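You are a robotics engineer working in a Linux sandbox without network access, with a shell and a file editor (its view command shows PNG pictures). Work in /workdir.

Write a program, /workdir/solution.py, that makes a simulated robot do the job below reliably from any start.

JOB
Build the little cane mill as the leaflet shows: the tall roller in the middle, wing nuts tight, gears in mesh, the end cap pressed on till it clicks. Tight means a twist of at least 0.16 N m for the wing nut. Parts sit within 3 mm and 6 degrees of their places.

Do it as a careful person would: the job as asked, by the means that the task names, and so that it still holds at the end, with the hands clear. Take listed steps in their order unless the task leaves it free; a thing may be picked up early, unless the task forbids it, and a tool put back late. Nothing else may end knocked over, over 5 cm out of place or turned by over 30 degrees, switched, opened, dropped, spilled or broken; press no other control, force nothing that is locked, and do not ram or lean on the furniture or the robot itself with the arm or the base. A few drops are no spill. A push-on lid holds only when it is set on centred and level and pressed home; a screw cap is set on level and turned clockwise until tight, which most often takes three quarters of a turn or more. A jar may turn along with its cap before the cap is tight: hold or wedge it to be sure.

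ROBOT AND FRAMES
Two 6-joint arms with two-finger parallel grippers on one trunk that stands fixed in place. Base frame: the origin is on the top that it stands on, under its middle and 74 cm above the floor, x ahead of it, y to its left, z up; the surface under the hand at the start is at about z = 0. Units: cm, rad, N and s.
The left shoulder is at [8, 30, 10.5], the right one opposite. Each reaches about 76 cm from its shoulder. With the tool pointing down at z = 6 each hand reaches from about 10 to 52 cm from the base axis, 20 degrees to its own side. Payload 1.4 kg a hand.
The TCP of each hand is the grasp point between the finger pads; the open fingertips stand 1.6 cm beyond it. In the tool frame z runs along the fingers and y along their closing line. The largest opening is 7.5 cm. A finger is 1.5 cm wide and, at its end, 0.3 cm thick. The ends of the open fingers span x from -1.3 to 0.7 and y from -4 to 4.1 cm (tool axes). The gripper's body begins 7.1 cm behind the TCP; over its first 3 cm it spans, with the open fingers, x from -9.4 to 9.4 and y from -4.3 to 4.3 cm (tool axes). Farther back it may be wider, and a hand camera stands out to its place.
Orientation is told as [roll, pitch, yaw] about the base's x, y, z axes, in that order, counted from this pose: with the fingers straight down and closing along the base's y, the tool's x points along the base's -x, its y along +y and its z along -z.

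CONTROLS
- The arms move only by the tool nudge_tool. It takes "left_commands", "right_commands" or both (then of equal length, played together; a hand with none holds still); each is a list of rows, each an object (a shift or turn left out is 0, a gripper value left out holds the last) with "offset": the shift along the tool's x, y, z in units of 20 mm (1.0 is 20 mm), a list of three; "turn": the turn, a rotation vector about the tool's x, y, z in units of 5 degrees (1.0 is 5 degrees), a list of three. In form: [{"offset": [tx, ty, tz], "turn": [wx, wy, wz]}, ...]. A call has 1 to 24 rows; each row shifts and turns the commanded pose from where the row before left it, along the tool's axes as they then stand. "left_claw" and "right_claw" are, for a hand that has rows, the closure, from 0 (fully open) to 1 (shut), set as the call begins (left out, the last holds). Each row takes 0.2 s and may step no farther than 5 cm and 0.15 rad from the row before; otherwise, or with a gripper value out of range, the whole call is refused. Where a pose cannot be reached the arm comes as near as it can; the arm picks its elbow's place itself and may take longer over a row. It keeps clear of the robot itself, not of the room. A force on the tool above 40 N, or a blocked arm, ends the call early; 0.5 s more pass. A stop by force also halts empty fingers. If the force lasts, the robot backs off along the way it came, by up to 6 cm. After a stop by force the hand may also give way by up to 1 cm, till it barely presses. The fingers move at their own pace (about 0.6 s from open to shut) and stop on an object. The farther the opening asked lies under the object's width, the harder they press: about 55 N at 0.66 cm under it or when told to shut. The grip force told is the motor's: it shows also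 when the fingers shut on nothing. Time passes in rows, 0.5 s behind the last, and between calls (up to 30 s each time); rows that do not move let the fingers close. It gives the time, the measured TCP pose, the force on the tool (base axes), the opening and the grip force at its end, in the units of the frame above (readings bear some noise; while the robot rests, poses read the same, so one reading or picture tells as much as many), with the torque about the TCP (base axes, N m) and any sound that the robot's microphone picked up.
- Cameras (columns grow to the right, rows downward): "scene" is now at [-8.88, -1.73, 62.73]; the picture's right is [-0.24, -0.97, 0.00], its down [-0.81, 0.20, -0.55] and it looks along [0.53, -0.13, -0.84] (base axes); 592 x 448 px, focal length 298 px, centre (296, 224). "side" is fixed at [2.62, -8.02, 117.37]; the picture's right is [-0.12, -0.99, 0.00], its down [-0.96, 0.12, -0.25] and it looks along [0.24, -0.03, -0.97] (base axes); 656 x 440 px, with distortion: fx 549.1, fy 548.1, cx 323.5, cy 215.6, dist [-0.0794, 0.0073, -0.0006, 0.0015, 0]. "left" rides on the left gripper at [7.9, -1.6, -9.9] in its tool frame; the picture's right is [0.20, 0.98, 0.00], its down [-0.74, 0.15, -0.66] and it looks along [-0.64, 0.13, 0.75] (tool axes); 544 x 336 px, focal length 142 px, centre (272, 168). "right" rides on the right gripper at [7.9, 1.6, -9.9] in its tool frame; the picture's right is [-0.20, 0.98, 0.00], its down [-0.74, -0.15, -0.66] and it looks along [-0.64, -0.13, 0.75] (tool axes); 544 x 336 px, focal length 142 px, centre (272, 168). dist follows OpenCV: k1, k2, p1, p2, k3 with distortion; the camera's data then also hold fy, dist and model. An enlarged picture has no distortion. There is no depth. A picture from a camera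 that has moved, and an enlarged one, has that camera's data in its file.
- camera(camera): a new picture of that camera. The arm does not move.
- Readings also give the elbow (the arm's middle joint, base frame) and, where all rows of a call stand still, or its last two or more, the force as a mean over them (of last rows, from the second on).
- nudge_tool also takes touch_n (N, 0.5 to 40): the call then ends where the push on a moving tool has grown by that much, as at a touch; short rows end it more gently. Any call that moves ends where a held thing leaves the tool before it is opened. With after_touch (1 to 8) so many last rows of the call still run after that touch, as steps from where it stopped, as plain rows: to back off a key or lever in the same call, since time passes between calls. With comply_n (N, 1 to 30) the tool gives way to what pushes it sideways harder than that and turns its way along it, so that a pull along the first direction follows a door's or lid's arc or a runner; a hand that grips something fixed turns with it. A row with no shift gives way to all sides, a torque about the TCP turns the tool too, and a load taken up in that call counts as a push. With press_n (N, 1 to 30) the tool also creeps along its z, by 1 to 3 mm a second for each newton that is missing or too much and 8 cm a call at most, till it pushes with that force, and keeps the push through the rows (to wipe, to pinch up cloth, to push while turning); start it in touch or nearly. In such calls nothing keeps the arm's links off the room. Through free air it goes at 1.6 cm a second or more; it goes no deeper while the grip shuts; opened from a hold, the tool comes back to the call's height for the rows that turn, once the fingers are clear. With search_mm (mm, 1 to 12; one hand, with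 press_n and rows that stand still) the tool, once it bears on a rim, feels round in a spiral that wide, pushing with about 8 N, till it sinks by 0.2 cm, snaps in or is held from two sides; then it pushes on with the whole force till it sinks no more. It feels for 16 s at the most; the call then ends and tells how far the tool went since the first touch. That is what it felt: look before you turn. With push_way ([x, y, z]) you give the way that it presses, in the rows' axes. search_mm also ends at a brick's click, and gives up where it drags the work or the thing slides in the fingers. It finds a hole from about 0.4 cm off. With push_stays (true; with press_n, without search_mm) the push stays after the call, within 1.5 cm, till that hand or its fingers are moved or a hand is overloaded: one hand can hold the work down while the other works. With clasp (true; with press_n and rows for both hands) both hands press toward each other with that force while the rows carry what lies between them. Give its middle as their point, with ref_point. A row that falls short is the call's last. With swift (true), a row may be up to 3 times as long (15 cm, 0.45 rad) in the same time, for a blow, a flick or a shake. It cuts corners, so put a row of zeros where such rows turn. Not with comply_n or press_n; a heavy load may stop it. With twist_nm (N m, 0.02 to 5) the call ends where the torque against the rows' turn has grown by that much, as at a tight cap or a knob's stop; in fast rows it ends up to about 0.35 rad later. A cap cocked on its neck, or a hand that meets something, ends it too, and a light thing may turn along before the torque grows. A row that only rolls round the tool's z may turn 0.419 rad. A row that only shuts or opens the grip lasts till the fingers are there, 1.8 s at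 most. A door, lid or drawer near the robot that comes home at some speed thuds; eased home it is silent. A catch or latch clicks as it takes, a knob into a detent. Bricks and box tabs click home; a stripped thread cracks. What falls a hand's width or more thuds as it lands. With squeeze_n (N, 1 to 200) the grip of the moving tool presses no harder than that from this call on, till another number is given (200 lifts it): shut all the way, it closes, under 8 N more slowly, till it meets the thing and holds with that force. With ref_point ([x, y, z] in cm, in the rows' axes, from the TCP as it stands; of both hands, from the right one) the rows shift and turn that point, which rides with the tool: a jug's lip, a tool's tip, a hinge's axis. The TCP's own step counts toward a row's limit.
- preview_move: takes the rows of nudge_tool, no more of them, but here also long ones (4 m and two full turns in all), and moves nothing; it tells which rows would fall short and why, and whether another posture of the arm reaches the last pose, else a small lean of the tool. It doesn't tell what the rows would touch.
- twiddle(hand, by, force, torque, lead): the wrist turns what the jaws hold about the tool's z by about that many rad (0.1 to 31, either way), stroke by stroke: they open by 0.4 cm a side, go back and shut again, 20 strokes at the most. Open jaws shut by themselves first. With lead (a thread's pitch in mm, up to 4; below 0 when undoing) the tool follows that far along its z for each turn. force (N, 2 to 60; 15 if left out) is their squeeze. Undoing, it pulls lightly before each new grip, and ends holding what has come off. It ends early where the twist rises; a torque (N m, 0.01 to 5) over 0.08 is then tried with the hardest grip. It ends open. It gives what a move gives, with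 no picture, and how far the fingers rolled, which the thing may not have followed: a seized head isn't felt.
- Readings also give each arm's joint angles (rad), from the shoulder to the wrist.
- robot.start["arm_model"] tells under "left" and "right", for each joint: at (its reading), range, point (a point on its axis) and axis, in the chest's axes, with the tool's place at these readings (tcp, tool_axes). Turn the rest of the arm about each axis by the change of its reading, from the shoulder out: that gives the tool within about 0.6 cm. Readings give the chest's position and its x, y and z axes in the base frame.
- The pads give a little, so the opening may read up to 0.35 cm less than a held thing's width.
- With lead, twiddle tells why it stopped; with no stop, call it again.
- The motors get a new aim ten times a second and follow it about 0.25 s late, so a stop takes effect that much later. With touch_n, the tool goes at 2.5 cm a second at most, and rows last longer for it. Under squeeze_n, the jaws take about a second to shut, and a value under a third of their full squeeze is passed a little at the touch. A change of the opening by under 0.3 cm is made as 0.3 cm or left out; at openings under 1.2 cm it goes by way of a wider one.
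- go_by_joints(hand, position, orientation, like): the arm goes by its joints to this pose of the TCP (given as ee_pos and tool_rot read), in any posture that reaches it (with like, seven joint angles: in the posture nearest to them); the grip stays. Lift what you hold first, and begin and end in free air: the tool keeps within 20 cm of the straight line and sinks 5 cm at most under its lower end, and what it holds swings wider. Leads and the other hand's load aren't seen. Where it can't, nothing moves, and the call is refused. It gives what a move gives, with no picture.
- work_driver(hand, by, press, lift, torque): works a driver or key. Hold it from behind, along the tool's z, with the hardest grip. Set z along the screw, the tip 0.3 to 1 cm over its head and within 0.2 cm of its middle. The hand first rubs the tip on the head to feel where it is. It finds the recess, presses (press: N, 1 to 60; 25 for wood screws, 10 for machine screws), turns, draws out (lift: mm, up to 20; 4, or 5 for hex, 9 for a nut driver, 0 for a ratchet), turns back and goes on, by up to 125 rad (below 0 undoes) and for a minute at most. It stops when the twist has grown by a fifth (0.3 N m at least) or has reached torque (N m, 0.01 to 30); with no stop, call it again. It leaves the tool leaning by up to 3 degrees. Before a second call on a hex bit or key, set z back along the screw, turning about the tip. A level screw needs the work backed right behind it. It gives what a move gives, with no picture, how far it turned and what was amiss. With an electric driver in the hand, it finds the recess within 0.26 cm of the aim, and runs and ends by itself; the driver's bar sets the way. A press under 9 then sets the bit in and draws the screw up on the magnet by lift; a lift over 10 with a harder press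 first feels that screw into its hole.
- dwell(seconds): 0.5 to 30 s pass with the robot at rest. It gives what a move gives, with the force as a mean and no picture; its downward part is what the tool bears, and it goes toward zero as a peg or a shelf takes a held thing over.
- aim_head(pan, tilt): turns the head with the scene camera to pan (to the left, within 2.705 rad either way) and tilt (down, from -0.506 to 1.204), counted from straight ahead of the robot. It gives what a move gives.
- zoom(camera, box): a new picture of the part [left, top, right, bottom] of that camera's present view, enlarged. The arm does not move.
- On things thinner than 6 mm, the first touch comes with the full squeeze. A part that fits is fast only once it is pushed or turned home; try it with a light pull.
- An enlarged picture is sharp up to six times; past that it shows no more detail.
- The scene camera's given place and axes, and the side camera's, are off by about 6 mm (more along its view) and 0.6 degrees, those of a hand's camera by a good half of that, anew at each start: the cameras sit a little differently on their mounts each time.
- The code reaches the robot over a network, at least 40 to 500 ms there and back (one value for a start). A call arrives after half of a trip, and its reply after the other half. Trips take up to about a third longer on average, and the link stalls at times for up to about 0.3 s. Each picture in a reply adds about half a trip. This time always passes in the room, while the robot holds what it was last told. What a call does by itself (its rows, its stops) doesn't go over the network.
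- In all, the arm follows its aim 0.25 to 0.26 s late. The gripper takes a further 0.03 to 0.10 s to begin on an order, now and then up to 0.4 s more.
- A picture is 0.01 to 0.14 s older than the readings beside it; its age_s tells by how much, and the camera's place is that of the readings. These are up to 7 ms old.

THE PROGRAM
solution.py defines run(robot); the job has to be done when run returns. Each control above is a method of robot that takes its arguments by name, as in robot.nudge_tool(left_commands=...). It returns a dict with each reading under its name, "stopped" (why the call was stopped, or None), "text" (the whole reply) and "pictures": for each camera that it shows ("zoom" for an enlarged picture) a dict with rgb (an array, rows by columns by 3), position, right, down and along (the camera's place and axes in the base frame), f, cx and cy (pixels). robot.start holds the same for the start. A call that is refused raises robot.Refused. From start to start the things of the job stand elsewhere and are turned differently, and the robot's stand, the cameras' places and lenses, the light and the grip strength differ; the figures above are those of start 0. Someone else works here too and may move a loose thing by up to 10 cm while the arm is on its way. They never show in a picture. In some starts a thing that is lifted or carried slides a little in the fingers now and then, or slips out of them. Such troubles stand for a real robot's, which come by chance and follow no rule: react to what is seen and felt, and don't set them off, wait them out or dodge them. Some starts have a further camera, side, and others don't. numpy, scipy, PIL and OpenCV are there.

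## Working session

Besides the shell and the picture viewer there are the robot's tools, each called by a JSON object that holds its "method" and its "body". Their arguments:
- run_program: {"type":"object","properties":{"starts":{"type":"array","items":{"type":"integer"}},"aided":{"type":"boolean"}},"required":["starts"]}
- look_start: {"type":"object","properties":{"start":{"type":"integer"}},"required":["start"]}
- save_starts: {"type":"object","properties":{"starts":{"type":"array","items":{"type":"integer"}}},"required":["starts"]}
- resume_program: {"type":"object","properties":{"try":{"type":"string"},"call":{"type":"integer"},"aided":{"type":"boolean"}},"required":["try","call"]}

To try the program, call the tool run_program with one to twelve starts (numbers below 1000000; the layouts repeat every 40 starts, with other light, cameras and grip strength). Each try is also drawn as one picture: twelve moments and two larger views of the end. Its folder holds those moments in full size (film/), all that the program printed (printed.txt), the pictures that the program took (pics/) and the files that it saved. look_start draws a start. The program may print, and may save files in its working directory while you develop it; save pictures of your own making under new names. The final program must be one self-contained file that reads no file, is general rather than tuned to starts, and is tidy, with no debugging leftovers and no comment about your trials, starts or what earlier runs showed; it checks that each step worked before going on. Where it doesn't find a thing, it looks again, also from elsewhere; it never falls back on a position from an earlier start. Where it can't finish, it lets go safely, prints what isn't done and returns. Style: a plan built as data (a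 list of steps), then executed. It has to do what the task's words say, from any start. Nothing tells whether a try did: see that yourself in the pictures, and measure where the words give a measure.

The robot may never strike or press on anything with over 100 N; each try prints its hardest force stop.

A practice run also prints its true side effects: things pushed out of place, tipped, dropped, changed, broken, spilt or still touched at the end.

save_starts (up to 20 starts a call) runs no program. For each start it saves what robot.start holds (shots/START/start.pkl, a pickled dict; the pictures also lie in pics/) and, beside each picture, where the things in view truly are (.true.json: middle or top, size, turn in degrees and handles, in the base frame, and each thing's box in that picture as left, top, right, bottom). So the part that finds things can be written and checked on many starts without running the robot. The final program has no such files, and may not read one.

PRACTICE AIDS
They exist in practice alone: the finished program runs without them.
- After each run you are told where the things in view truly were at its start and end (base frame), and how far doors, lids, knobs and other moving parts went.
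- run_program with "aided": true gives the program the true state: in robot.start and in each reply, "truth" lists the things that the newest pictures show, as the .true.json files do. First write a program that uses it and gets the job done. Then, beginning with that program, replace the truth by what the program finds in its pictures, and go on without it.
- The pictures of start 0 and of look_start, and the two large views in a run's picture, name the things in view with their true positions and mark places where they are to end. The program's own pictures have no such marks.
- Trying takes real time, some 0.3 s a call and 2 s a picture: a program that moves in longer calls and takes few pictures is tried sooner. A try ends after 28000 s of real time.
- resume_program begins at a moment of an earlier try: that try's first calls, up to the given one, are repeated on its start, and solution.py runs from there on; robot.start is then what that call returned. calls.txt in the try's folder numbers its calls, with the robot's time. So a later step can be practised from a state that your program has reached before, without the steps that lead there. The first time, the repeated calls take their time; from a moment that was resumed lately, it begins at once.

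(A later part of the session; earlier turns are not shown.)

```bash
cd /workdir && cat src/d_kit.py src/e_arm.py
```

```text
# ---------------------------------------------------------------- the kit
# The world frame has its origin under the middle of the mill's foot, on the board; x points away
# from the spout. A part's frame has its origin at the bottom of its axis and z up, as it is built in.

TABLE = -1.2
BOARD = (-12.45, 20.55, -44.0, 44.0)
SHAFTS, STUDS, HOLDERS = (-5.0, 0.0, 5.0), (-10.8, 10.8), ((14.0, 20.0), (14.0, 29.0), (14.0, 38.0))
STUD_TOP = 12.9


def at_height(outline, z):
    return [(*p, z) for p in outline]


def foot_shape():
    s = Shape(0.2, COLOURED)
    s.box(-5.8, 5.8, -12.8, 12.8, 0, 1.0, False)
    s.box(-8.5, -5.6, -1.6, 1.6, 0, 1.7, False)
    corners = np.array([(-5.8, -2), (-5.8, -12.8), (5.8, -12.8), (5.8, 12.8), (-5.8, 12.8), (-5.8, 2)])
    for a, b in zip(corners, corners[1:]):
        low, high = np.minimum(a, b) - 0.2, np.maximum(a, b) + 0.2
        s.box(low[0], high[0], low[1], high[1], 0, 2.0, False)
        s.rod((*a, 2.0), (*b, 2.0), 0.2, paint=OUTLINE)
    for y in SHAFTS:
        s.drum(1.7, 1.0, 2.5, (0, y), (False, True), False, 0.12)
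        s.circle(0.92, 2.35, (0, y), (1.07, 2.5), 0.12)
    for y in STUDS:
        s.drum(1.3, 1.0, 2.5, (0, y), (False, True), False, 0.12)
        s.drum(0.39, 2.5, STUD_TOP - 0.05, (0, y), (False, False))
        s.circle(0.3, STUD_TOP, (0, y))
    return s.finish()


def board_shape():
    s, (x0, x1, y0, y1) = Shape(0.5, COLOURED), BOARD
    for inset, z in ((0.22, 0.08), (0.0, -0.28)):
        s.loop(at_height([(x0 + inset, y0 + inset), (x1 - inset, y0 + inset), (x1 - inset, y1 - inset),
                          (x0 + inset, y1 - inset)], z))
    s.step = 0.2
    for at in HOLDERS:
        s.drum(2.2, 0, 2.1, at, (False, True))
        s.circle(0.61, 2.1, at)
    for y in (-8.0, 8.0):
        s.box(12.2, 17.8, y - 0.5, y + 0.5, 0, 0.8, False)
    return s.finish()


def slab_shape(rim=None):
    """The board's body, or only a rim of that width round it."""
    s, (x0, x1, y0, y1) = Shape(), BOARD
    for box in [(x0, x0 + rim, y0, y1), (x1 - rim, x1, y0, y1), (x0, x1, y0, y0 + rim), (x0, x1, y1 - rim, y1)] \
            if rim else [BOARD]:
        s.box(*box, TABLE, -0.1, False)
    return s.finish()


def leaflet_shape():
    s, section = Shape(0.6), [(0, 0), (14.9, 25.7), (19, 0)]
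    s.block([(x, -21, z) for x, z in section], [(x, 21, z) for x, z in section], False)
    s.loop([(0, -21, 0.1), (0, 21, 0.1), (14.9, 21, 25.7), (14.9, -21, 25.7)])
    return s.finish()


def heap_shape(radius):
    s = Shape()
    s.drum(radius, 0, 6.0)
    s.drum(0.65 * radius, 6.0, 11.0)
    return s.finish()


def bush_shape():
    s = Shape(0.08, COLOURED)
    s.drum(0.78, 0, 0.2, rims=(True, False), sides=False)
    s.drum(0.89, 0.11, 1.5)
    s.drum(1.39, 1.5, 2.3)
    s.circle(0.63, 0)
    s.circle(0.77, 2.3)
    s.circle(0.63, 2.13, mouth=(0.77, 2.3))
    return s.finish()


def roller_shape(top, tip=None, flutes=0):
    s = Shape(0.12)
    for at in polygon(2.34, flutes) if flutes else ():
        s.line((*at, 2.0), (*at, 8.5))
    s.drum(0.46, 0, 0.2, rims=(True, False), sides=False)
    s.drum(0.59, 0.13, 2.0)
    s.drum(2.34, 2.0, 8.5)
    s.drum(0.59, 8.5, 9.5)
    s.drum(0.54, 9.5, top - 0.15, rims=(False, False))
    s.drum(0.39, top - 0.2, top, rims=(False, True), sides=False)
    if tip:
        s.drum(0.29, top, tip)
    return s.finish()


def shaft_shape(top):
    """The six-sided upper end of a roller."""
    s = Shape(0.06)
    s.prism(polygon(0.577, 6), 9.5, top - 0.17, False)
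    for corner in polygon(0.577, 6):
        s.line((*corner, 9.6), (*corner, top - 0.17))
    s.loop(at_height(polygon(0.577, 6), top - 0.17))
    s.loop(at_height(polygon(0.41, 6), top))
    return s.finish()


def spacer_shape():
    s = Shape(0.1)
    s.drum(0.9, 0, 7.5)
    for z, depth in ((0, 0.15), (7.5, -0.15)):
        s.circle(0.44, z + depth, mouth=(0.6, z), step=0.05)
    return s.finish()


def bridge_shape():
    s = Shape(0.2, COLOURED)
    s.box(-2.3, 2.3, -12.5, 12.5, 0, 1.0)
    for y in SHAFTS + STUDS:
        s.circle(0.61 if y in SHAFTS else 0.4, 1.0, (0, y), step=0.1)
    return s.finish()


def nut_shape():
    s = Shape(0.06, COLOURED)
    s.drum(0.9, 0, 1.1)
    s.circle(0.42, 1.1)
    s.circle(0.42, 0)
    wing = [(0.7, 0.15), (1.35, 0.4), (2.08, 1.2), (2.07, 1.92), (1.59, 2.1), (0.67, 1.06)]
    for k in (1, -1):
        s.block([(k * x, -0.17, z) for x, z in wing], [(k * x, 0.17, z) for x, z in wing])
    return s.finish()


def gear_shape():
    s = Shape(0.1)
    s.drum(2.1, 0, 1.2, rims=(False, False), sides=False)
    s.drum(1.19, 1.2, 2.37, rims=(False, True))
    tooth = [(2.05, -0.275), (2.5, -0.235), (2.85, -0.085), (2.85, 0.085), (2.5, 0.235), (2.05, 0.275)]
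    for k in range(12):
        low, high = (apply(spin(k * 30 * DEG), at_height(tooth, z)) for z in (0, 1.2))
        s.block(low, high, False)
        for i in range(5):
            s.line(low[i], low[i + 1])
            s.line(high[i], high[i + 1])
        s.line(low[2], high[2])
        s.line(low[3], high[3])
        s.line(high[5], apply(spin(30 * DEG), high[0]))
    s.step = 0.04
    s.loop(at_height(polygon(0.612, 6), 2.4))
    s.loop(at_height(polygon(0.612, 6), 0))
    return s.finish()


def crank_shape():
    s = Shape(0.15, COLOURED)
    s.box(0.9, 13.9, -0.75, 0.75, 0.4, 1.2)
    s.drum(1.1, 1.2, 6.5, (13.3, 0))
    s.drum(0.78, 6.5, 7.0, (13.3, 0), (False, True), False)
    s.step = 0.07
    s.drum(1.2, 0, 1.6)
    s.loop(at_height(polygon(0.612, 6, 30 * DEG), 1.6))
    return s.finish()


def cap_shape():
    s = Shape(0.07, COLOURED)
    s.drum(1.1, 0, 1.21)
    s.drum(0.79, 1.2, 1.5, rims=(False, True), sides=False)
    s.circle(0.43, 0)
    return s.finish()


def plain_shape(*drums):
    s = Shape(0.3)
    for r, z0, z1 in drums:
        s.drum(r, z0, z1)
    return s.finish()


@dataclass
class Hold:
    """Where a part may be gripped: a point, the width there and the closing lines' headings (degrees)."""
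    point: tuple
    width: float
    headings: tuple = (0,)
    cost: float = 0.0


@dataclass(eq=False)
class Kind:
    """A kind of part. It looks the same after 1/turns of a turn round its axis (24: it is round).
    It may be found at these tilts, and be laid down at the first tilt of a pair to rest at the second."""
    name: str
    count: int
    colour: str
    shape: Shape
    turns: int
    holds: list
    tilts: tuple
    lays: tuple = ((0, 0),)
    solid: Shape = None
    pattern: Shape = None
    weight: float = 0.0
    centre: tuple = (0, 0, 0.5)

    def __post_init__(self):
        self.solid, self.pattern = self.solid or self.shape, self.pattern or self.shape
        self.middle = self.shape.centre
        skin = np.vstack([self.solid.samples[:, :3]] + [self._skin(rod) for rod in self.solid.rods])
        self.skin = skin[np.unique(np.round(skin / 0.35), axis=0, return_index=True)[1]]

    @staticmethod
    def _skin(rod):
        rings = np.linspace(0, rod[6], max(2, round(rod[6] / 0.7)))
        return np.array([(*(rod[:2] + p), rod[2] + z) for z in rings for p in polygon(rod[7], round(6 + 6 * rod[7]))])


def along_axis(width, heights, cost=0.0):
    return [Hold((0, 0, z), width, cost=cost) for z in heights]


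def roller_kind(name, count, top, tip, shaft_holds):
    holds = [Hold((0, 0, z), 4.65, cost=0.15 * abs(z - 5.4)) for z in (4.2, 5.4, 6.6, 7.7)]
    return Kind(name, count, "steel", roller_shape(top, tip), 24, holds + along_axis(1.1, shaft_holds, 0.3),
                (0, 90, 101, 80), ((90, 90),), pattern=roller_shape(top, tip, 12), weight=4.7, centre=(0, 0, 5.4))


BUSH = Kind("bush", 3, "bronze", bush_shape(), 24, along_axis(2.8, [1.9]) + along_axis(1.8, [0.6], 0.3), (0, 180, 72, 90, 35),
            ((0, 0), (15, 0), (72, 72), (88, 72), (102, 72), (180, 180)))
SIDE_ROLLER = roller_kind("side roller", 2, 11.8, None, [10.6])
KING_ROLLER = roller_kind("king roller", 1, 14.2, 15.1, [10.8, 12.4])
SPACER = Kind("spacer", 2, "grey", spacer_shape(), 24, along_axis(1.8, [3.8, 5.0, 6.2]), (0, 90), ((0, 0), (90, 90)))
BRIDGE = Kind("bridge", 1, "red", bridge_shape(), 2,
              [Hold((0, y, 0.5), 4.6, cost=0.15 * abs(y)) for y in (-4, -2.5, -1, 1, 2.5, 4)], (0,), weight=3.0)
NUT = Kind("wing nut", 2, "bronze", nut_shape(), 2,
           [Hold((0, 0, 0.7), 1.8, (90,)), Hold((0, 0, 1.55), 4.15, (0,), 0.6), Hold((1.6, 0, 1.5), 0.35, (90, 270), 0.5)], (0, 25, 48, 90, 125, 180),
           ((0, 0), (15, 0), (90, 90)))
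GEAR = Kind("gear", 3, "black", gear_shape(), 6, [Hold((0, 0, 2.0), 2.4, (0, 15, 30, 45))], (0, 16, 180, 145),
            solid=plain_shape((2.85, 0, 1.2), (1.2, 1.2, 2.4)))
CRANK = Kind("crank", 1, "red", crank_shape(), 1,
             [Hold((0, 0, 0.9), 2.4, (90, 270), 0.5)] + [Hold((x, 0, 0.8), 1.5, (90, 270)) for x in (3.5, 6.0)], (0,))
CAP = Kind("end cap", 1, "yellow", cap_shape(), 24, along_axis(2.2, [0.5, 0.9]), (0, 180, 90, 45),
           ((0, 0), (20, 0), (90, 90), (78, 90), (102, 90), (180, 180)))
KINDS = [BRIDGE, CRANK, GEAR, BUSH, NUT, CAP, KING_ROLLER, SIDE_ROLLER, SPACER]

FOOT_SHAPE, BOARD_SHAPE, LEAFLET_SHAPE = foot_shape(), board_shape(), leaflet_shape()
SLAB_SHAPE, RIM_SHAPE = slab_shape(), slab_shape(0.45)
SHAFT_SHAPES = {SIDE_ROLLER.name: shaft_shape(11.8), KING_ROLLER.name: shaft_shape(14.2)}


def ground(pts):
    """The height of the board or the table under points."""
    x0, x1, y0, y1 = BOARD
    x, y = pts[..., 0], pts[..., 1]
    return np.where((x > x0) & (x < x1) & (y > y0) & (y < y1), 0.0, TABLE)


def ground_distance(pts):
    x0, x1, y0, y1 = BOARD
    x, y, z = pts[..., 0], pts[..., 1], pts[..., 2]
    beyond = np.maximum(np.maximum(x0 - x, x - x1), np.maximum(y0 - y, y - y1))
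    to_board = np.where(beyond > 0, np.hypot(beyond, np.maximum(z, 0)), z)
    return np.minimum(to_board, z - TABLE)


def resting(kind, R, xy):
    """The pose of a part with that orientation and its middle over xy, let down on the board or table."""
    T = pose(np.array([xy[0], xy[1], 0.0]) - R @ kind.middle, R)
    skin = apply(T, kind.skin)
    return shifted(T, Z * (ground(skin) - skin[:, 2]).max())


# ---------------------------------------------------------------- the hands' and arms' bodies

OPEN = 7.5
CAMERA_BOX = {"left": (8.25, -1.7, -10.3), "right": (8.25, 1.7, -10.3)}


def finger_thickness(z):
    return float(np.interp(z, [-4.5, -2.0, 0.0, 1.6], [2.4, 1.4, 0.7, 0.3]))


def finger_shape(sign):
    """A finger in the tool's frame, with its pad at y = 0."""
    s = Shape(0.3)
    for outline in ([(0.65, 1.6), (-0.7, 1.6), (-4.5, -2.4), (-4.5, -6.3), (0.9, -6.3)],
                    [(-4.5, -2.4), (-9.5, -4.5), (-9.5, -6.3), (-4.5, -6.3)]):
        s.block([(x, 0, z) for x, z in outline], [(x, sign * finger_thickness(z), z) for x, z in outline], False)
    return s.finish()


def palm_shape():
    s = Shape(0.3)
    s.box(-9.6, 1.0, -4.4, 4.4, -8.3, -5.3, False)
    s.drum(3.1, -19.0, -8.3, (-HAND_OFFSET, 0))
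    return s.finish()


FINGER_SHAPES, PALM_SHAPE = {sign: finger_shape(sign) for sign in (1, -1)}, palm_shape()


def hand_covers(T, opening):
    fingers = [(shape, T @ pose(Y * sign * opening / 2)) for sign, shape in FINGER_SHAPES.items()]
    return fingers + [(PALM_SHAPE, T)]


@lru_cache(maxsize=None)
def hand_balls(side, opening):
    """Balls (x, y, z, radius) that fill a hand, in the tool's frame."""
    balls = []
    for z in (1.42, 1.0, 0.55, 0.05, -0.5, -1.15, -1.9, -2.75, -3.7, -4.7):
        r = finger_thickness(z) / 2
        back = np.interp(z, [-4.5, -2.4, 1.6], [-9.5, -4.5, -0.7]) + 1.1 * r
        for x in np.linspace(back, 0.7 - 0.8 * r, min(6, round((0.7 - back) / 0.45))):
            balls += [(x, sign * (opening / 2 + r), z, r) for sign in (1, -1)]
    balls += [(x, y, -7.0, 2.0) for x in np.linspace(-8.2, -0.4, 5) for y in (-3.1, -1.0, 1.0, 3.1)]
    balls += [(-HAND_OFFSET, 0, z, 3.5) for z in (-10, -13, -16)] + [(-8, 0, -9.5, 2.0)]
    balls += [(*p, 1.2) for p in np.linspace((-0.5, 0, -11.5), CAMERA_BOX[side], 7)[:-1]]
    return np.array(balls + [(*CAMERA_BOX[side], 2.2)])


def link_ends(points, axes):
    """The thick parts of an arm as (from, to, radius)."""
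    base, shoulder, elbow, bend, wrist = (points[..., i, :] for i in range(5))
    motor = wrist - 7.0 * axes[..., 4, :]
    return [(base - 8 * Z, shoulder, 4.5), (shoulder, elbow, 4.2), (elbow, bend, 4.2), (bend, motor, 3.8),
            (wrist, motor, 3.3)]


# ---------------------------------------------------------------- an arm: its errors and its moves

ERROR_SIZES = np.r_[[0.7] * 3, [0.8 * DEG] * 3, [2.0 * DEG] * 6, [0.25] * 3, [0.35 * DEG] * 3, [0.5 * DEG] * 3]
STIFFNESS = np.array([300.0, 350.0, 220.0, 17.0, 10.0, 10.0])


class Trouble(Exception):
    """A step went otherwise than planned."""


class Link:
    """The robot, with its latest readings."""

    def __init__(self, robot):
        self.robot, self.last = robot, robot.start

    def call(self, name, **arguments):
        try:
            reply = getattr(self.robot, name)(**arguments)
        except self.robot.Refused as refusal:
            raise Trouble(f"{name} was refused: {refusal}") from refusal
        if "left_ee_pos" in reply:
            self.last = reply
        return reply


def rows_through(poses):
    steps = [inv(A) @ B for A, B in zip(poses, poses[1:])]
    return [{"offset": (D[:3, 3] / 2).tolist(), "turn": (rotvec(D) / (5 * DEG)).tolist()} for D in steps]


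class Arm:
    """One arm. Its methods take true poses in the world; the readings differ from those by
    errors of its stand, joints and camera mount, which it learns from pictures of the mill."""

    def __init__(self, link, side):
        self.link, self.side = link, side
        self.stand, self.bias = np.eye(4), np.eye(4)
        self.drawn_mount = inv(self.read()) @ camera_pose(link.robot.start["pictures"][side])
        self.errors, self.sights = np.zeros(len(ERROR_SIZES)), []
        self.held, self.in_hand, self.held_width, self.sent = None, None, 0.0, self.read()

    # ---- where it is

    def read(self):
        return read_pose(self.link.last, self.side)

    @property
    def q(self):
        return joints_for(self.side, self.read())[0]

    @property
    def opening(self):
        return float(self.link.last[self.side + "_grip_width"])

    @property
    def base(self):
        e = self.errors
        return self.bias @ self.stand @ shifted(turned(np.eye(4), e[3:6], ARM_BASE[self.side]), e[:3])

    @property
    def mount(self):
        return self.drawn_mount @ pose(self.errors[12:15], rot(self.errors[15:18]))

    def _slack(self, q):
        """By how much the true joint angles exceed the readings: offsets, and sag under the arm's weight."""
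        lean = np.sin(np.cumsum(q[..., 1:4], -1) - [0, FOREARM_BEND, FOREARM_BEND])
        load = np.cumsum((lean * [1.0, 0.6, 0.2])[..., ::-1], -1)[..., ::-1]
        slack = np.broadcast_to(self.errors[6:12], q.shape).copy()
        slack[..., 1:4] += load * self.errors[18:21]
        return slack

    def chain(self, q):
        points, axes, T = chain(self.side, q + self._slack(q))
        base = self.base
        return apply(base, points), axes @ base[:3, :3].T, base @ T

    def tool_at(self, q):
        return self.chain(np.asarray(q, float))[2]

    @property
    def tool(self):
        return self.tool_at(self.q)

    def joints(self, T):
        """The readings at which the tool has these poses, and how far inside the limits they lie."""
        true, room = joints_for(self.side, inv(self.base) @ T)
        q = true - self._slack(true - self._slack(true))
        room = np.minimum(room, np.minimum(q - JOINT_LOW, JOINT_HIGH - q).min(-1))
        return q, np.minimum(room, q[..., 2] - FOREARM_BEND - 0.25)

    def covers(self, whole=True):
        """The arm, or only its hand, as things that hide others in a picture."""
        points, axes, T = self.chain(self.q)
        if not whole:
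            return hand_covers(T, self.opening)
        links = Shape()
        for a, b, r in link_ends(points, axes):
            along = 0.8 * r * unit(b - a)
            links.rod(a - along, b + along, r + 0.8)
        box = apply(T, CAMERA_BOX[self.side])
        links.rod(apply(T, (-1, 0, -11.5)), box, 1.0)
        links.rod(box - 1.6 * T[:3, 2], box + 1.6 * T[:3, 2], 1.8)
        return [(links.finish(), np.eye(4))] + hand_covers(T, self.opening)

    def seen_at(self, T):
        """Take in where the tool truly is; this holds for the poses near by."""
        self.bias = T @ inv(self.tool) @ self.bias

    def learn(self, q, C, about, cov):
        """Take in that the camera was seen at C at these readings; cov is that of a twist round `about`."""
        floor = np.diag([0.06] * 3 + [0.12 * DEG] * 3) ** 2
        self.sights.append((q, C, about, np.linalg.inv(np.linalg.cholesky(cov + floor))))
        qs, seen, abouts, whiten = (np.array(column) for column in zip(*self.sights))
        unseen = np.linalg.inv(seen)

        def misfit(x):
            self.errors = x * ERROR_SIZES
            D = self.tool_at(qs) @ self.mount @ unseen
            shift = np.einsum("nij,nj->ni", D[:, :3, :3], abouts) + D[:, :3, 3] - abouts
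            twist = np.hstack([shift, Rotation.from_matrix(D[:, :3, :3]).as_rotvec()])
            return np.r_[np.einsum("nij,nj->ni", whiten, twist).ravel(), x]

        best = optimize.least_squares(misfit, self.errors / ERROR_SIZES, loss="soft_l1", f_scale=2.0, max_nfev=12)
        misfit(best.x)

    # ---- moving

    def aim(self, q, force=0.0):
        """The poses to command for these readings. The joints give way under the held part's weight,
        and under the force with which it is to press down."""
        points, axes, T = chain(self.side, q)
        if not self.held:
            return T
        centre = T[..., :3, :] @ np.r_[apply(self.in_hand, self.held.kind.centre), 1.0]
        torques = (cross((centre[..., None, :] - points) / 100, Z * (force - self.held.kind.weight)) * axes).sum(-1)
        return chain(self.side, q - torques / STIFFNESS)[2]

    def send(self, rows, opening=None, **options):
        """Play rows; returns the last reply. Ends at the first call that is stopped."""
        if opening is not None:
            options[self.side + "_claw"] = float(np.clip(1 - opening / OPEN, 0, 1))
        for first in range(0, len(rows), 24):
            reply = self.link.call("nudge_tool", **{self.side + "_commands": rows[first:first + 24]}, **options)
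            if reply["stopped"]:
                break
        return reply

    def play(self, poses, opening=None, **options):
        """Command these poses, going on from the last one commanded."""
        rows, self.sent = rows_through([self.sent, *poses]), poses[-1]
        reply = self.send(rows, opening, **options)
        if reply["stopped"]:
            self.sent = self.aim(self.q)
        return reply

    def follow(self, path, opening=None, pace=1.0):
        """Go along a path of joint readings, slower near its ends and corners."""
        self.sent, poses = self.aim(path[0]), []
        for a, b in zip(path, path[1:]):
            T = chain(self.side, np.linspace(a, b, 41))[2]
            turn = Rotation.from_matrix(T[:-1, :3, :3].transpose(0, 2, 1) @ T[1:, :3, :3]).magnitude()
            effort = np.maximum(np.linalg.norm(np.diff(T[:, :3, 3], axis=0), axis=1) / 4.2, turn / 0.14)
            done = np.r_[0, np.cumsum(effort / pace + 1e-9)]
            count = math.ceil(done[-1] + 1.0)
            speed = np.minimum(np.minimum(np.arange(count) + 1, np.arange(count, 0, -1)) / 2, 1)
            shares = np.interp(np.cumsum(speed) / speed.sum() * done[-1], done, np.linspace(0, 1, 41))
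            poses += list(self.aim(a + np.outer(shares, b - a)))
        reply = self.play(poses, opening)
        if reply["stopped"] or gap(self.read(), chain(self.side, path[-1])[2])[0] > 2.5:
            raise Trouble(f"the {self.side} arm fell short of its way ({reply['stopped']})")

    def reach(self, *targets, force=0.0, step=1.5, **options):
        """Command straight lines through true poses. What the hand touches holds it back like a spring."""
        poses, A, pushed = [], self.tool, self.sent
        for B in targets:
            far, turn = np.maximum(gap(A, B), gap(pushed, self.aim(self.joints(B)[0], force)))
            shares = np.linspace(0, 1, max(1, math.ceil(max(far / step, turn / 0.11))) + 1)[1:]
            line = self.aim(self.joints(np.array([blend(A, B, s) for s in shares]))[0], force)
            lag = pushed @ inv(self.aim(self.joints(A)[0], force))
            poses += [blend(lag @ T, T, s) for T, s in zip(line, shares)]
            A, pushed = B, poses[-1]
        return self.play(poses, **options)

    def glide(self, *targets, **options):
        """Go through true poses in free air, making up for what the hand is off by now."""
        self.sent = self.aim(self.q)
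        return self.reach(*targets, **options)

    def settle(self, T, within=0.06, tries=3):
        """Correct the pose till the readings agree with T."""
        for _ in range(tries):
            far, turn = gap(self.tool, T)
            if far < within and turn < 5 * within * DEG + 0.2 * DEG:
                return
            self.glide(T)

    def set_opening(self, opening, **options):
        return self.send([{}], opening, **options)
```

```bash
cd /workdir && cat src/f_world.py src/g_eyes.py
```

```text
# ---------------------------------------------------------------- what stands where, and room to move

FAR = 3.0


@dataclass(eq=False)
class Part:
    kind: Kind
    T: np.ndarray
    seat: np.ndarray = None

    @property
    def middle(self):
        return apply(self.T, self.kind.middle)

    @property
    def tilt(self):
        return angle_between(self.T[:3, 2], Z)


class World:
    def __init__(self):
        self.parts, self.arms = [], {}
        self.fixtures = [(FOOT_SHAPE, np.eye(4)), (BOARD_SHAPE, np.eye(4))]
        self.stand = []

    def loose(self, kind=None):
        return [p for p in self.parts if p.seat is None and (kind is None or p.kind is kind)]

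    def missing(self, kinds=KINDS):
        return [kind for kind in kinds if sum(p.kind is kind for p in self.parts) < kind.count]

    def set_stand(self, T):
        """Place the robot, whose own base frame has the pose T."""
        trunk = Shape()
        trunk.rod((0, 0, 0), (0, 0, 10), 6.0)
        trunk.rod((0, 0, 8), (-10, 0, 70), 4.0)
        self.stand = [(trunk.finish(), T)]
        for arm in self.arms.values():
            arm.stand = T

    def solids(self, without=(), fixtures=True):
        """Everything but the arms, as (shape, pose) pairs."""
        held = [arm.held for arm in self.arms.values()]
        parts = [(p.kind.solid, p.T) for p in self.parts if p not in without and p not in held]
        return parts + self.fixtures if fixtures else parts

    def covers(self, without=()):
        return self.solids(without) + [(SLAB_SHAPE, np.eye(4))]

    def distance(self, pts, solids, reach=FAR):
        return np.minimum(ground_distance(pts), self.distance_to(pts, solids, reach))

    @staticmethod
    def distance_to(pts, solids, reach=FAR):
        """How far points (n, 3) lie from the solids; true up to `reach` (a number, or one for each)."""
        best = np.full(len(pts), 99.0)
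        if not len(pts):
            return best
        low, high, most = pts.min(0), pts.max(0), np.max(reach)
        reach = np.broadcast_to(reach, len(pts))
        for shape, T in solids:
            centre, half = apply(T, shape.centre), np.abs(T[:3, :3]) @ shape.half
            if (centre + half + most < low).any() or (centre - half - most > high).any():
                continue
            near = np.flatnonzero(pts[:, 2] < centre[2] + half[2] + reach)
            for axis in (1, 0):
                near = near[abs(pts[near, axis] - centre[axis]) < half[axis] + reach[near]]
            for some in np.array_split(near, len(near) // 20000 + 1) if len(near) else ():
                best[some] = np.minimum(best[some], shape.distance(apply(inv(T), pts[some])))
        return best

    def clearance(self, T, balls, solids, reach=FAR):
        """For each pose (n, 4, 4) of a set of balls, the least gap between them and the solids."""
        pts = balls[:, :3] @ T[:, :3, :3].transpose(0, 2, 1) + T[:, None, :3, 3]
        radii = np.tile(balls[:, 3], len(T))
        gaps = self.distance(pts.reshape(-1, 3), solids, radii + reach) - radii
        return np.minimum(gaps.reshape(len(T), len(balls)).min(1, initial=reach), reach)

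    def arm_clearance(self, arm, q, opening, without=(), load=None, reach=FAR):
        """For readings (n, 6), the least gap round the arm, its hand and the balls that it carries."""
        points, axes, T = arm.chain(q)
        solids = self.solids(without) + self.stand
        balls = hand_balls(arm.side, round(opening, 1))
        gaps = self.clearance(T, balls if load is None else np.vstack([balls, load]), solids, reach)
        ends = link_ends(points, axes)
        for (a, b, r), count in zip(ends[2:], (5, 3, 3)):
            pts = np.linspace(a, b, count).reshape(-1, 3)
            gaps = np.minimum(gaps, self.distance(pts, solids, r + reach).reshape(count, len(q)).min(0) - r)
        outer = np.array([CAMERA_BOX[arm.side], (0, 0, 0), (-8, 3, -6.5), (-8, -3, -6.5), (0, 4, -6), (0, -4, -6)])
        outer = outer @ T[:, :3, :3].transpose(0, 2, 1) + T[:, None, :3, 3]
        for a, b, r in ends[:2]:
            along, off = (b - a)[:, None], outer - a[:, None]
            share = np.clip((off * along).sum(-1) / (along * along).sum(-1), 0, 1)
            gaps = np.minimum(gaps, np.linalg.norm(off - share[..., None] * along, axis=-1).min(1) - r - 3.0)
        return gaps

    def find_path(self, arm, goal, opening):
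        """Joint readings from where the arm is to the goal, clear of everything."""
        start, load, rng = arm.q, None, np.random.default_rng(1)
        if arm.held:
            skin = apply(arm.in_hand, arm.held.kind.skin[::2])
            load = np.column_stack([skin, np.full(len(skin), 0.1)])
        ends = np.array([start, goal])
        end_gaps, end_places = self.arm_clearance(arm, ends, opening, load=load), arm.tool_at(ends)[:, :3, 3]

        def length(path):
            return float(np.linalg.norm(np.diff(path, axis=0) * [45, 45, 35, 20, 18, 8], axis=1).sum())

        def room_to_spare(q):
            away = np.linalg.norm(arm.tool_at(q)[:, None, :3, 3] - end_places, axis=-1)
            needed = np.minimum((0.8 * end_gaps - 0.1 + growth * away).min(1), margin)
            return self.arm_clearance(arm, q, opening, load=load) - needed

        def free(a, b):
            q = np.linspace(a, b, math.ceil(length([a, b])) + 2)
            return room_to_spare(q[len(q) // 8::len(q) // 4 + 1]).min() > 0 and room_to_spare(q).min() > 0

        def onward(paths, spread):
            """Some of the paths, carried on by a step up or aside into more room."""
            longer = []
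            for path in paths:
                q, T = path[-1], arm.tool_at(path[-1])
                lifted, room = arm.joints(np.array([shifted(T, Z * height) for height in (2.5, 5, 8, 12)]))
                lifts = rng.uniform(0, 1, (24, 1)) * [0, -0.5, -0.15, 0.1, 0, 0]
                vias = np.clip(q + lifts + rng.normal(0, spread, (24, 6)), JOINT_LOW + 0.1, JOINT_HIGH - 0.1)
                vias = np.vstack([lifted[room > 0.03], vias[vias[:, 2] > 0.6]])
                gaps = self.arm_clearance(arm, vias, opening, load=load)
                longer += [(length(path + [via]) - 25 * room, path + [via]) for via, room in zip(vias, gaps)]
            longer.sort(key=lambda pair: pair[0])
            return list(itertools.islice((path for _, path in longer[:30] if free(*path[-2:])), 6))

        for growth, margin in ((0.3, 2.2), (0.12, 1.5), (0.04, 0.8)):
            firsts, lasts = [[start]], [[goal]]
            for spread in (None, 0.04, 0.15, 0.35):
                known = len(firsts), len(lasts)
                if spread:
                    firsts += onward(firsts[:1] + firsts[1:][-6::2], spread)
                    lasts += onward(lasts[:1] + lasts[1:][-6::2], spread)
                pairs = [(a, b) for i, a in enumerate(firsts) for j, b in enumerate(lasts)
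                         if not spread or i >= known[0] or j >= known[1]]
                for a, b in sorted(pairs, key=lambda ab: length(ab[0] + ab[1][::-1])):
                    if free(a[-1], b[-1]):
                        return a + b[::-1]
        raise Trouble(f"no free way for the {arm.side} arm")


# ---------------------------------------------------------------- telling the parts in pictures

HUES = {"red": (-16, 10), "bronze": (12, 41), "yellow": (43, 85)}


def ramp(x, zero, one):
    return np.clip((x - zero) / (one - zero), 0, 1)


def grey_of(rgb):
    """The colour that grey things have in a picture."""
    pixels = rgb[::3, ::3, :3].reshape(-1, 3).astype(np.float32)
    dull = pixels[np.ptp(pixels, axis=1) < 0.4 * pixels.max(1)]
    return np.maximum(np.median(dull if len(dull) else pixels, 0), 20)


def colour_share(view, colour):
    """How much each pixel looks like that colour, from 0 to 1."""
    balanced = cv2.GaussianBlur(view.rgb.astype(np.float32), (0, 0), 0.8) / view.grey
    hue, vividness, light = cv2.split(cv2.cvtColor(balanced.astype(np.float32), cv2.COLOR_RGB2HSV))
    if colour == "black":
        return ramp(light, 0.8, 0.5) * ramp(vividness * light, 0.25, 0.15)
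    hue, (low, high) = (hue + 60) % 360 - 60, HUES[colour]
    return ramp(vividness, 0.3, 0.5) * ramp(light, 0.08, 0.2) * ramp(hue, low - 4, low + 4) * ramp(hue, high + 4, high - 4)


def edge_field(view, blur, known):
    """At each pixel, twice the angle of the edge there, as a vector as long as the edge is clear."""
    image = view.level(max(0.7, 0.4 * blur))
    gx, gy = (cv2.Sobel(image, cv2.CV_32F, dx, 1 - dx, scale=max(1.0, 0.4 * blur) / 8) for dx in (1, 0))
    xx, yy, xy = (cv2.transform(product, np.ones((1, 3))) for product in (gx * gx, gy * gy, gx * gy))
    power = xx + yy + (0.9 + 0.014 * image[..., 0]) ** 2
    field = np.dstack([xx - yy, 2 * xy]) * (~silhouette(view, known + view.covers, 2) / power)[..., None]
    return cv2.GaussianBlur(field, (0, 0), blur)


def silhouette(view, solids, grow=0):
    mask = np.zeros(view.rgb.shape[:2], np.uint8)
    for shape, T in solids:
        M = inv(view.C) @ T
        for hull in shape.hulls:
            seen = apply(M, hull)
            if seen[:, 2].max() > 1:
                corners = np.clip(view.pixels(seen), -9000, 9000).round().astype(np.int32)
                cv2.fillConvexPoly(mask, cv2.convexHull(corners), 1)
    return (cv2.dilate(mask, np.ones((2 * grow + 1,) * 2, np.uint8)) if grow else mask) > 0


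def sample(image, uv):
    return cv2.remap(image.astype(np.float32, copy=False), uv.astype(np.float32), None, cv2.INTER_LINEAR)


def match(view, field, shape, T, offsets):
    """How well a shape's edges agree with an edge field at T moved by each offset, and their length."""
    sighting = Sighting(view, shape, [T], most=90, pitch=0.25 * view.scale(T[:3, 3]))
    _, uv, normals, _ = sighting.trace(False)
    if len(uv) < 8:
        return np.zeros(len(offsets)), 0.0
    middle = apply(T, shape.centre)
    uv, shifts = uv.astype(np.float32), (view.project(middle + offsets) - view.project(middle)).astype(np.float32)
    got = cv2.remap(field, shifts[:, :1] + uv[:, 0], shifts[:, 1:] + uv[:, 1], cv2.INTER_NEAREST)
    twice = np.column_stack([normals[:, 0] ** 2 - normals[:, 1] ** 2, 2 * normals[:, 0] * normals[:, 1]])
    return got.reshape(len(offsets), -1) @ twice.ravel().astype(np.float32) / len(uv), sighting.length


def orientations(kind):
    """The ways in which a part may lie, in steps that shift its ends by a few mm."""
    step = min(0.5 / kind.shape.radius, 25 * DEG)

    def steps(span, size):
        return np.linspace(0, span, max(1, round(span / size)), endpoint=False)

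    rolls = steps(2 * math.pi / kind.turns, min(step, 10 * DEG if kind is GEAR else 1)) if kind.turns < 24 else [0.0]
    return [rot(Z * azimuth) @ rot(Y * tilt * DEG) @ rot(Z * (roll - azimuth)) for tilt in kind.tilts
            for azimuth in steps(2 * math.pi * (tilt % 180 > 0), step / max(math.sin(tilt * DEG), 0.3))
            for roll in (rolls[:3] if kind is GEAR else rolls)]


def guesses(kind, views, point, reach, known, count=5):
    """The poses near a point at which a part's edges best agree with the views."""
    fields = [edge_field(view, 0.09 * view.scale(point), known) for view in views]
    line = np.arange(-reach, reach + 0.01, 0.1 + 0.03 * reach)
    grid = np.stack(np.meshgrid(line, line), -1).reshape(-1, 2)
    grid = grid[np.linalg.norm(grid, axis=1) <= reach]
    grids = [grid @ view.C[:3, :2].T for view in views]
    found = []
    for R in orientations(kind):
        T = resting(kind, R, point)
        middle, merit = apply(T, kind.middle), 0.0
        A, b = np.diag([0.001, 0.001, 0.03]), np.zeros(3)
        sights = []
        for view, field, offsets in zip(views, fields, grids):
            agreement, length = match(view, field, kind.pattern, T, offsets)
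            if agreement.max() > 0.12:
                best = offsets[agreement.argmax()]
                ray = unit(middle + best - view.C[:3, 3])
                across = np.eye(3) - np.outer(ray, ray)
                A, b = A + across, b + across @ best
                merit += (agreement.max() - 0.12) * length
                sights.append((across, best, length))
        shift = np.linalg.solve(A, b)
        merit -= sum(0.1 * length * min(np.linalg.norm(across @ (shift - best)) / 0.3, 2) ** 2
                     for across, best, length in sights)
        found.append((merit, shifted(T, shift)))
    kept = []
    for _, T in sorted(found, key=lambda pair: -pair[0]):
        if len(kept) < count and all(unlikeness(kind, T, other) > 0.4 for other in kept):
            kept.append(T)
    return kept


def unlikeness(kind, A, B):
    """By how much (cm) two poses of a part differ in the room that they take."""
    return float(kind.shape.distance(apply(inv(A) @ B, kind.skin)).max())


def evidence(kind, fit, T, others):
    """How much of the pictures a fitted part explains."""
    total = sum((support - 0.22) * s.length for support, s in zip(fit.support, fit.sightings))
    if kind.colour in HUES or kind.colour == "black":
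        for view in (s.view for s in fit.sightings):
            inside = silhouette(view, [(kind.shape, T)]) & ~silhouette(view, others + view.covers)
            total += 1.5 * (colour_share(view, kind.colour)[inside] - 0.4).sum() / view.scale(T[:3, 3]) ** 2
    return total


def fit_part(kind, views, T, covers, shift=0.25, turn=None, scales=(1.0, 0.3, 0.0)):
    turn = min(8.0, 20.0 / kind.shape.radius) if turn is None else turn
    unknown = Unknown(T, shift, turn, about=apply(T, kind.middle))
    fit = Fit([Sighting(view, kind.shape, [unknown], covers=covers, most=300) for view in views], [unknown])
    return fit.run(scales), unknown.T


def identify(world, kinds, views, point, reach):
    """The part near a point that best explains the views, with the fit's score and the evidence for it."""
    covers, known, tried = world.covers(), world.solids(fixtures=False), []
    for kind in kinds:
        for T in guesses(kind, views, point, reach, known):
            fit, T = fit_part(kind, views, T, covers)
            skin = apply(T, kind.skin)
            amiss = max(-world.distance(skin, known).min(), world.distance(skin, world.solids()).min())
            tried.append((evidence(kind, fit, T, covers) - 15 * max(amiss - 0.4, 0), fit.score, Part(kind, T)))
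    return max(tried, key=lambda entry: entry[0])


# ---------------------------------------------------------------- the cameras

AREA = (-22.0, 36.0, -56.0, 58.0)
SEARCHES = [[BRIDGE, CRANK], [BUSH, NUT], [CAP], [KING_ROLLER, SIDE_ROLLER], [GEAR], [SPACER]]


class Eyes:
    def __init__(self, link, world):
        self.link, self.world, self.lenses = link, world, link.robot.start["pictures"]
        self.fixes = {camera: np.eye(4) for camera in self.lenses if camera not in world.arms}
        self.greys = {}

    def place(self, camera):
        if camera in self.fixes:
            return self.fixes[camera] @ camera_pose(self.lenses[camera])
        return self.world.arms[camera].tool @ self.world.arms[camera].mount

    def shoot(self, camera, point, height):
        """An enlarged picture that spans about so many cm from top to bottom round a point."""
        lens, C = self.lenses[camera], self.place(camera)
        size, seen = np.array(lens["rgb"].shape[1::-1]), apply(inv(C), point)
        depth = max(seen[2], 1.0)
        flat = seen[:2] / depth
        k1, k2 = lens["dist"][:2] if lens.get("dist") is not None else (0.0, 0.0)
        middle = lens["f"] * flat * (1 + k1 * (flat @ flat) + k2 * (flat @ flat) ** 2) + (lens["cx"], lens["cy"])
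        half = size / 2 * np.clip(height * lens["f"] / depth / size[1], 1 / 6, 0.98)
        middle = np.clip(middle, half, size - half)
        picture = self.link.call("zoom", camera=camera, box=[*(middle - half), *(middle + half)])["pictures"]["zoom"]
        if camera not in self.greys or height > 30:
            self.greys[camera] = grey_of(picture["rgb"])
        covers = [cover for arm in self.world.arms.values() for cover in arm.covers(camera != arm.side)]
        return View(picture, C, camera, covers, self.greys[camera])

    def shoot_fixed(self, point, height):
        return [self.shoot(camera, point, height) for camera in self.fixes]

    def find_mill(self):
        """Set the world frame on the mill's foot, and put the fixed cameras right by it."""
        view = self.shoot("scene", np.array([33.0, -10.0, 2.0]), 90.0)
        xy = np.stack(np.meshgrid(np.arange(10, 62, 0.25), np.arange(-55, 45, 0.25), indexing="ij"), -1)
        red = sample(colour_share(view, "red"), view.project(np.dstack([xy, 0 * xy[..., 0] + 2.7]))) > 0.5
        red = cv2.morphologyEx(ndimage.binary_fill_holes(red).astype(np.uint8), cv2.MORPH_OPEN, np.ones((26, 26), np.uint8))
        labels, count = ndimage.label(red)
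        if not count:
            raise Trouble("the mill's foot is not in sight")
        patch = xy[labels == 1 + np.bincount(labels[red > 0] - 1).argmax()]
        long_way = np.linalg.eigh(np.cov(patch.T))[1][:, 1]
        guess = pose([*patch.mean(0), -TABLE], rot(Z * wrap(heading(long_way) - math.pi / 2, math.pi)))
        for camera in list(self.fixes):
            tiles = [self.shoot(camera, apply(guess, (4, y, 2)), 47.0) for y in (36, -35, 0)]
            mill, (score, _) = max(((T, (fit.score, fit)) for T, fit in (self._fit_mill(tiles, guess, k) for k in (1, 1.7))),
                                   key=lambda entry: entry[1][0])
            self.fixes[camera] = inv(mill)
            if score < 0.28:
                del self.fixes[camera]
        if not self.fixes:
            raise Trouble("the mill's foot can't be made out")
        mills = [inv(fix) for fix in self.fixes.values()]
        mill = pose(np.mean([T[:3, 3] for T in mills], 0), rot(Z * np.mean([heading(T[:3, 0]) for T in mills])))
        mill[2, 3] = -TABLE
        self.world.set_stand(inv(mill))

    @staticmethod
    def _fit_mill(tiles, guess, spread):
        mill = Unknown(guess, 1.0 * spread, [0.8, 0.8, 1.5 * spread])
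        sightings = [Sighting(view, shape, [mill], most=400) for view in tiles for shape in (FOOT_SHAPE, BOARD_SHAPE)]
        fit = Fit(sightings, [mill]).run((1.0, 0.5, 0.2, 0.05, 0.0))
        return mill.T, fit

    def tiles(self):
        return [view for y in (37, -35, 1) for view in self.shoot_fixed(np.array([5.0, y, 2.0]), 52.0)]

    def find_bystanders(self, tiles):
        """The leaflet and the cloth, which the arms keep clear of."""
        views = self.shoot_fixed(np.array([28.0, 0.0, 10.0]), 50.0)
        fits = []
        for x in (21.0, 24.0):
            stand = Unknown(pose((x, 0, TABLE)), [2.0, 3.0, 0.05], [0.1, 0.1, 4.0])
            fit = Fit([Sighting(view, LEAFLET_SHAPE, [stand]) for view in views], [stand]).run((1.0, 0.5, 0.2, 0.05, 0.0))
            fits.append((fit.score, stand.T))
        score, T = max(fits, key=lambda pair: pair[0])
        self.world.fixtures.append((LEAFLET_SHAPE, T))
        xy = area_grid(0.5, 10.0)
        yellow = self._cue(tiles, lambda view: colour_share(view, "yellow"), xy, 2.5, [])
        labels, count = ndimage.label(ndimage.binary_opening(yellow > 0.4, iterations=3))
        for label in range(1, count + 1):
            if (labels == label).sum() > 150:
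                centre, radius = cv2.minEnclosingCircle(xy[labels == label].astype(np.float32))
                self.world.fixtures.append((heap_shape(radius + 0.5), pose((*centre, TABLE))))
        return score

    def _cue(self, views, paint, xy, height, known):
        """What the views' paint shows at that height over each place, leaving out what is known."""
        pts = np.dstack([xy, ground(xy) + height])
        total, weight = 0.0, 1e-6
        for view in views:
            uv = view.project(pts)
            seen = view.inside(uv) & (sample(silhouette(view, view.covers, 12), uv) < 0.5)
            total = total + seen * sample(paint(view) * ~silhouette(view, known, 2), uv)
            weight = weight + seen
        return total / weight

    def _template_cue(self, views, kind, xy):
        """For each place, how well the best of a few poses of a part agrees with the views, and its height."""
        known = self.world.solids(fixtures=False) + [(FOOT_SHAPE, np.eye(4)), (RIM_SHAPE, np.eye(4))]
        fields = [edge_field(view, 0.16 * view.scale(np.zeros(3)), known)
                  * ~silhouette(view, view.covers, 25)[..., None] for view in views]
        best, heights = np.zeros(xy.shape[:2]), np.zeros(xy.shape[:2])
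        turns = [np.eye(3)] + [rot(Z * azimuth * DEG) @ rot(Y * 90 * DEG) for azimuth in range(0, 180, 20)]
        for i, j in itertools.product(range(0, xy.shape[0], 40), range(0, xy.shape[1], 40)):
            patch, cells = xy[i:i + 40, j:j + 40], np.s_[i:i + 40, j:j + 40]
            centre = np.array([*patch.mean((0, 1)), 0.0])
            offsets = np.dstack([patch, ground(patch)]).reshape(-1, 3) - centre
            pairs = nearest_views(views, fields, centre)
            for R in turns if pairs else ():
                height = -((kind.skin - kind.middle) @ R[2]).min()
                T = pose(centre + Z * height - R @ kind.middle, R)
                each = np.array([match(view, field, kind.pattern, T, offsets)[0] for view, field in pairs])
                got = (each.mean(0) + each.max(0)).reshape(patch.shape[:2]) / 2
                heights[cells] = np.where(got > best[cells], height, heights[cells])
                best[cells] = np.maximum(got, best[cells])
        return best, heights

    def candidates(self, views, kind):
        """Points where the views seem to show such a part that isn't known yet, the likeliest first."""
        xy, height = area_grid(0.3), 1.2
        if kind.colour in ("steel", "grey"):
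            cue, height = self._template_cue(views, kind, xy)
            least = 0.15
        else:
            known = self.world.solids() + [(RIM_SHAPE, np.eye(4))]
            blur, least = {"red": (4.0, 0.04), "black": (1.3, 0.4)}.get(kind.colour, (0.7, 0.06))
            cue = self._cue(views, lambda view: colour_share(view, kind.colour), xy, height, known)
            cue = ndimage.gaussian_filter(cue, blur / 0.3)
        peaks = (cue == ndimage.maximum_filter(cue, 11)) & (cue > least)
        pts = np.dstack([xy, ground(xy) + height])[peaks][np.argsort(-cue[peaks])]
        return pts[self.world.distance(pts, self.world.solids()) > 0.4]

    def survey(self, views, close_up):
        """Find the parts that aren't known yet; close_up(point, height) gives views of a point."""
        for kinds in SEARCHES:
            checked, doubtful, points = [], [], None
            while self.world.missing(kinds) and len(checked) < 9:
                if points is None:
                    points = list(self.candidates(views, kinds[-1]))
                points = [p for p in points if all(np.linalg.norm(p - q) > 1.5 for q in checked)]
                if not points:
                    break
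                checked.append(points[0])
                wanted, size = self.world.missing(kinds), max(kind.shape.radius for kind in kinds)
                worth, score, part = identify(self.world, wanted, close_up(points[0], 2 * size + 6), points[0],
                                              1.2 + 0.25 * size)
                say("  ", points[0], part.kind.name, "score %.2f worth %.1f" % (score, worth), part.middle, "%.0f" % (part.tilt / DEG))  # DEV
                if score > 0.36 and worth > 9:
                    self.world.parts.append(part)
                    points = None
                elif score > 0.28 and worth > 5:
                    doubtful.append((worth, part))
            for _, part in sorted(doubtful, key=lambda pair: -pair[0]):
                apart = all(np.linalg.norm(part.middle - other.middle) > 2.0 for other in self.world.parts)
                if apart and self.world.missing([part.kind]):
                    self.world.parts.append(part)


def area_grid(pitch, margin=0.0):
    x0, x1, y0, y1 = AREA
    return np.stack(np.meshgrid(np.arange(x0, x1 + margin, pitch), np.arange(y0, y1, pitch), indexing="ij"), -1)


def nearest_views(views, fields, point):
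    """For each camera, the view that has the point nearest to its middle, with its field."""
    best = {}
    for view, field in zip(views, fields):
        off = np.abs(view.project(np.array(point)) / view.size - 0.5).max()
        if off < best.get(view.camera, (0.55,))[0]:
            best[view.camera] = (off, view, field)
    return [entry[1:] for entry in best.values()]
```

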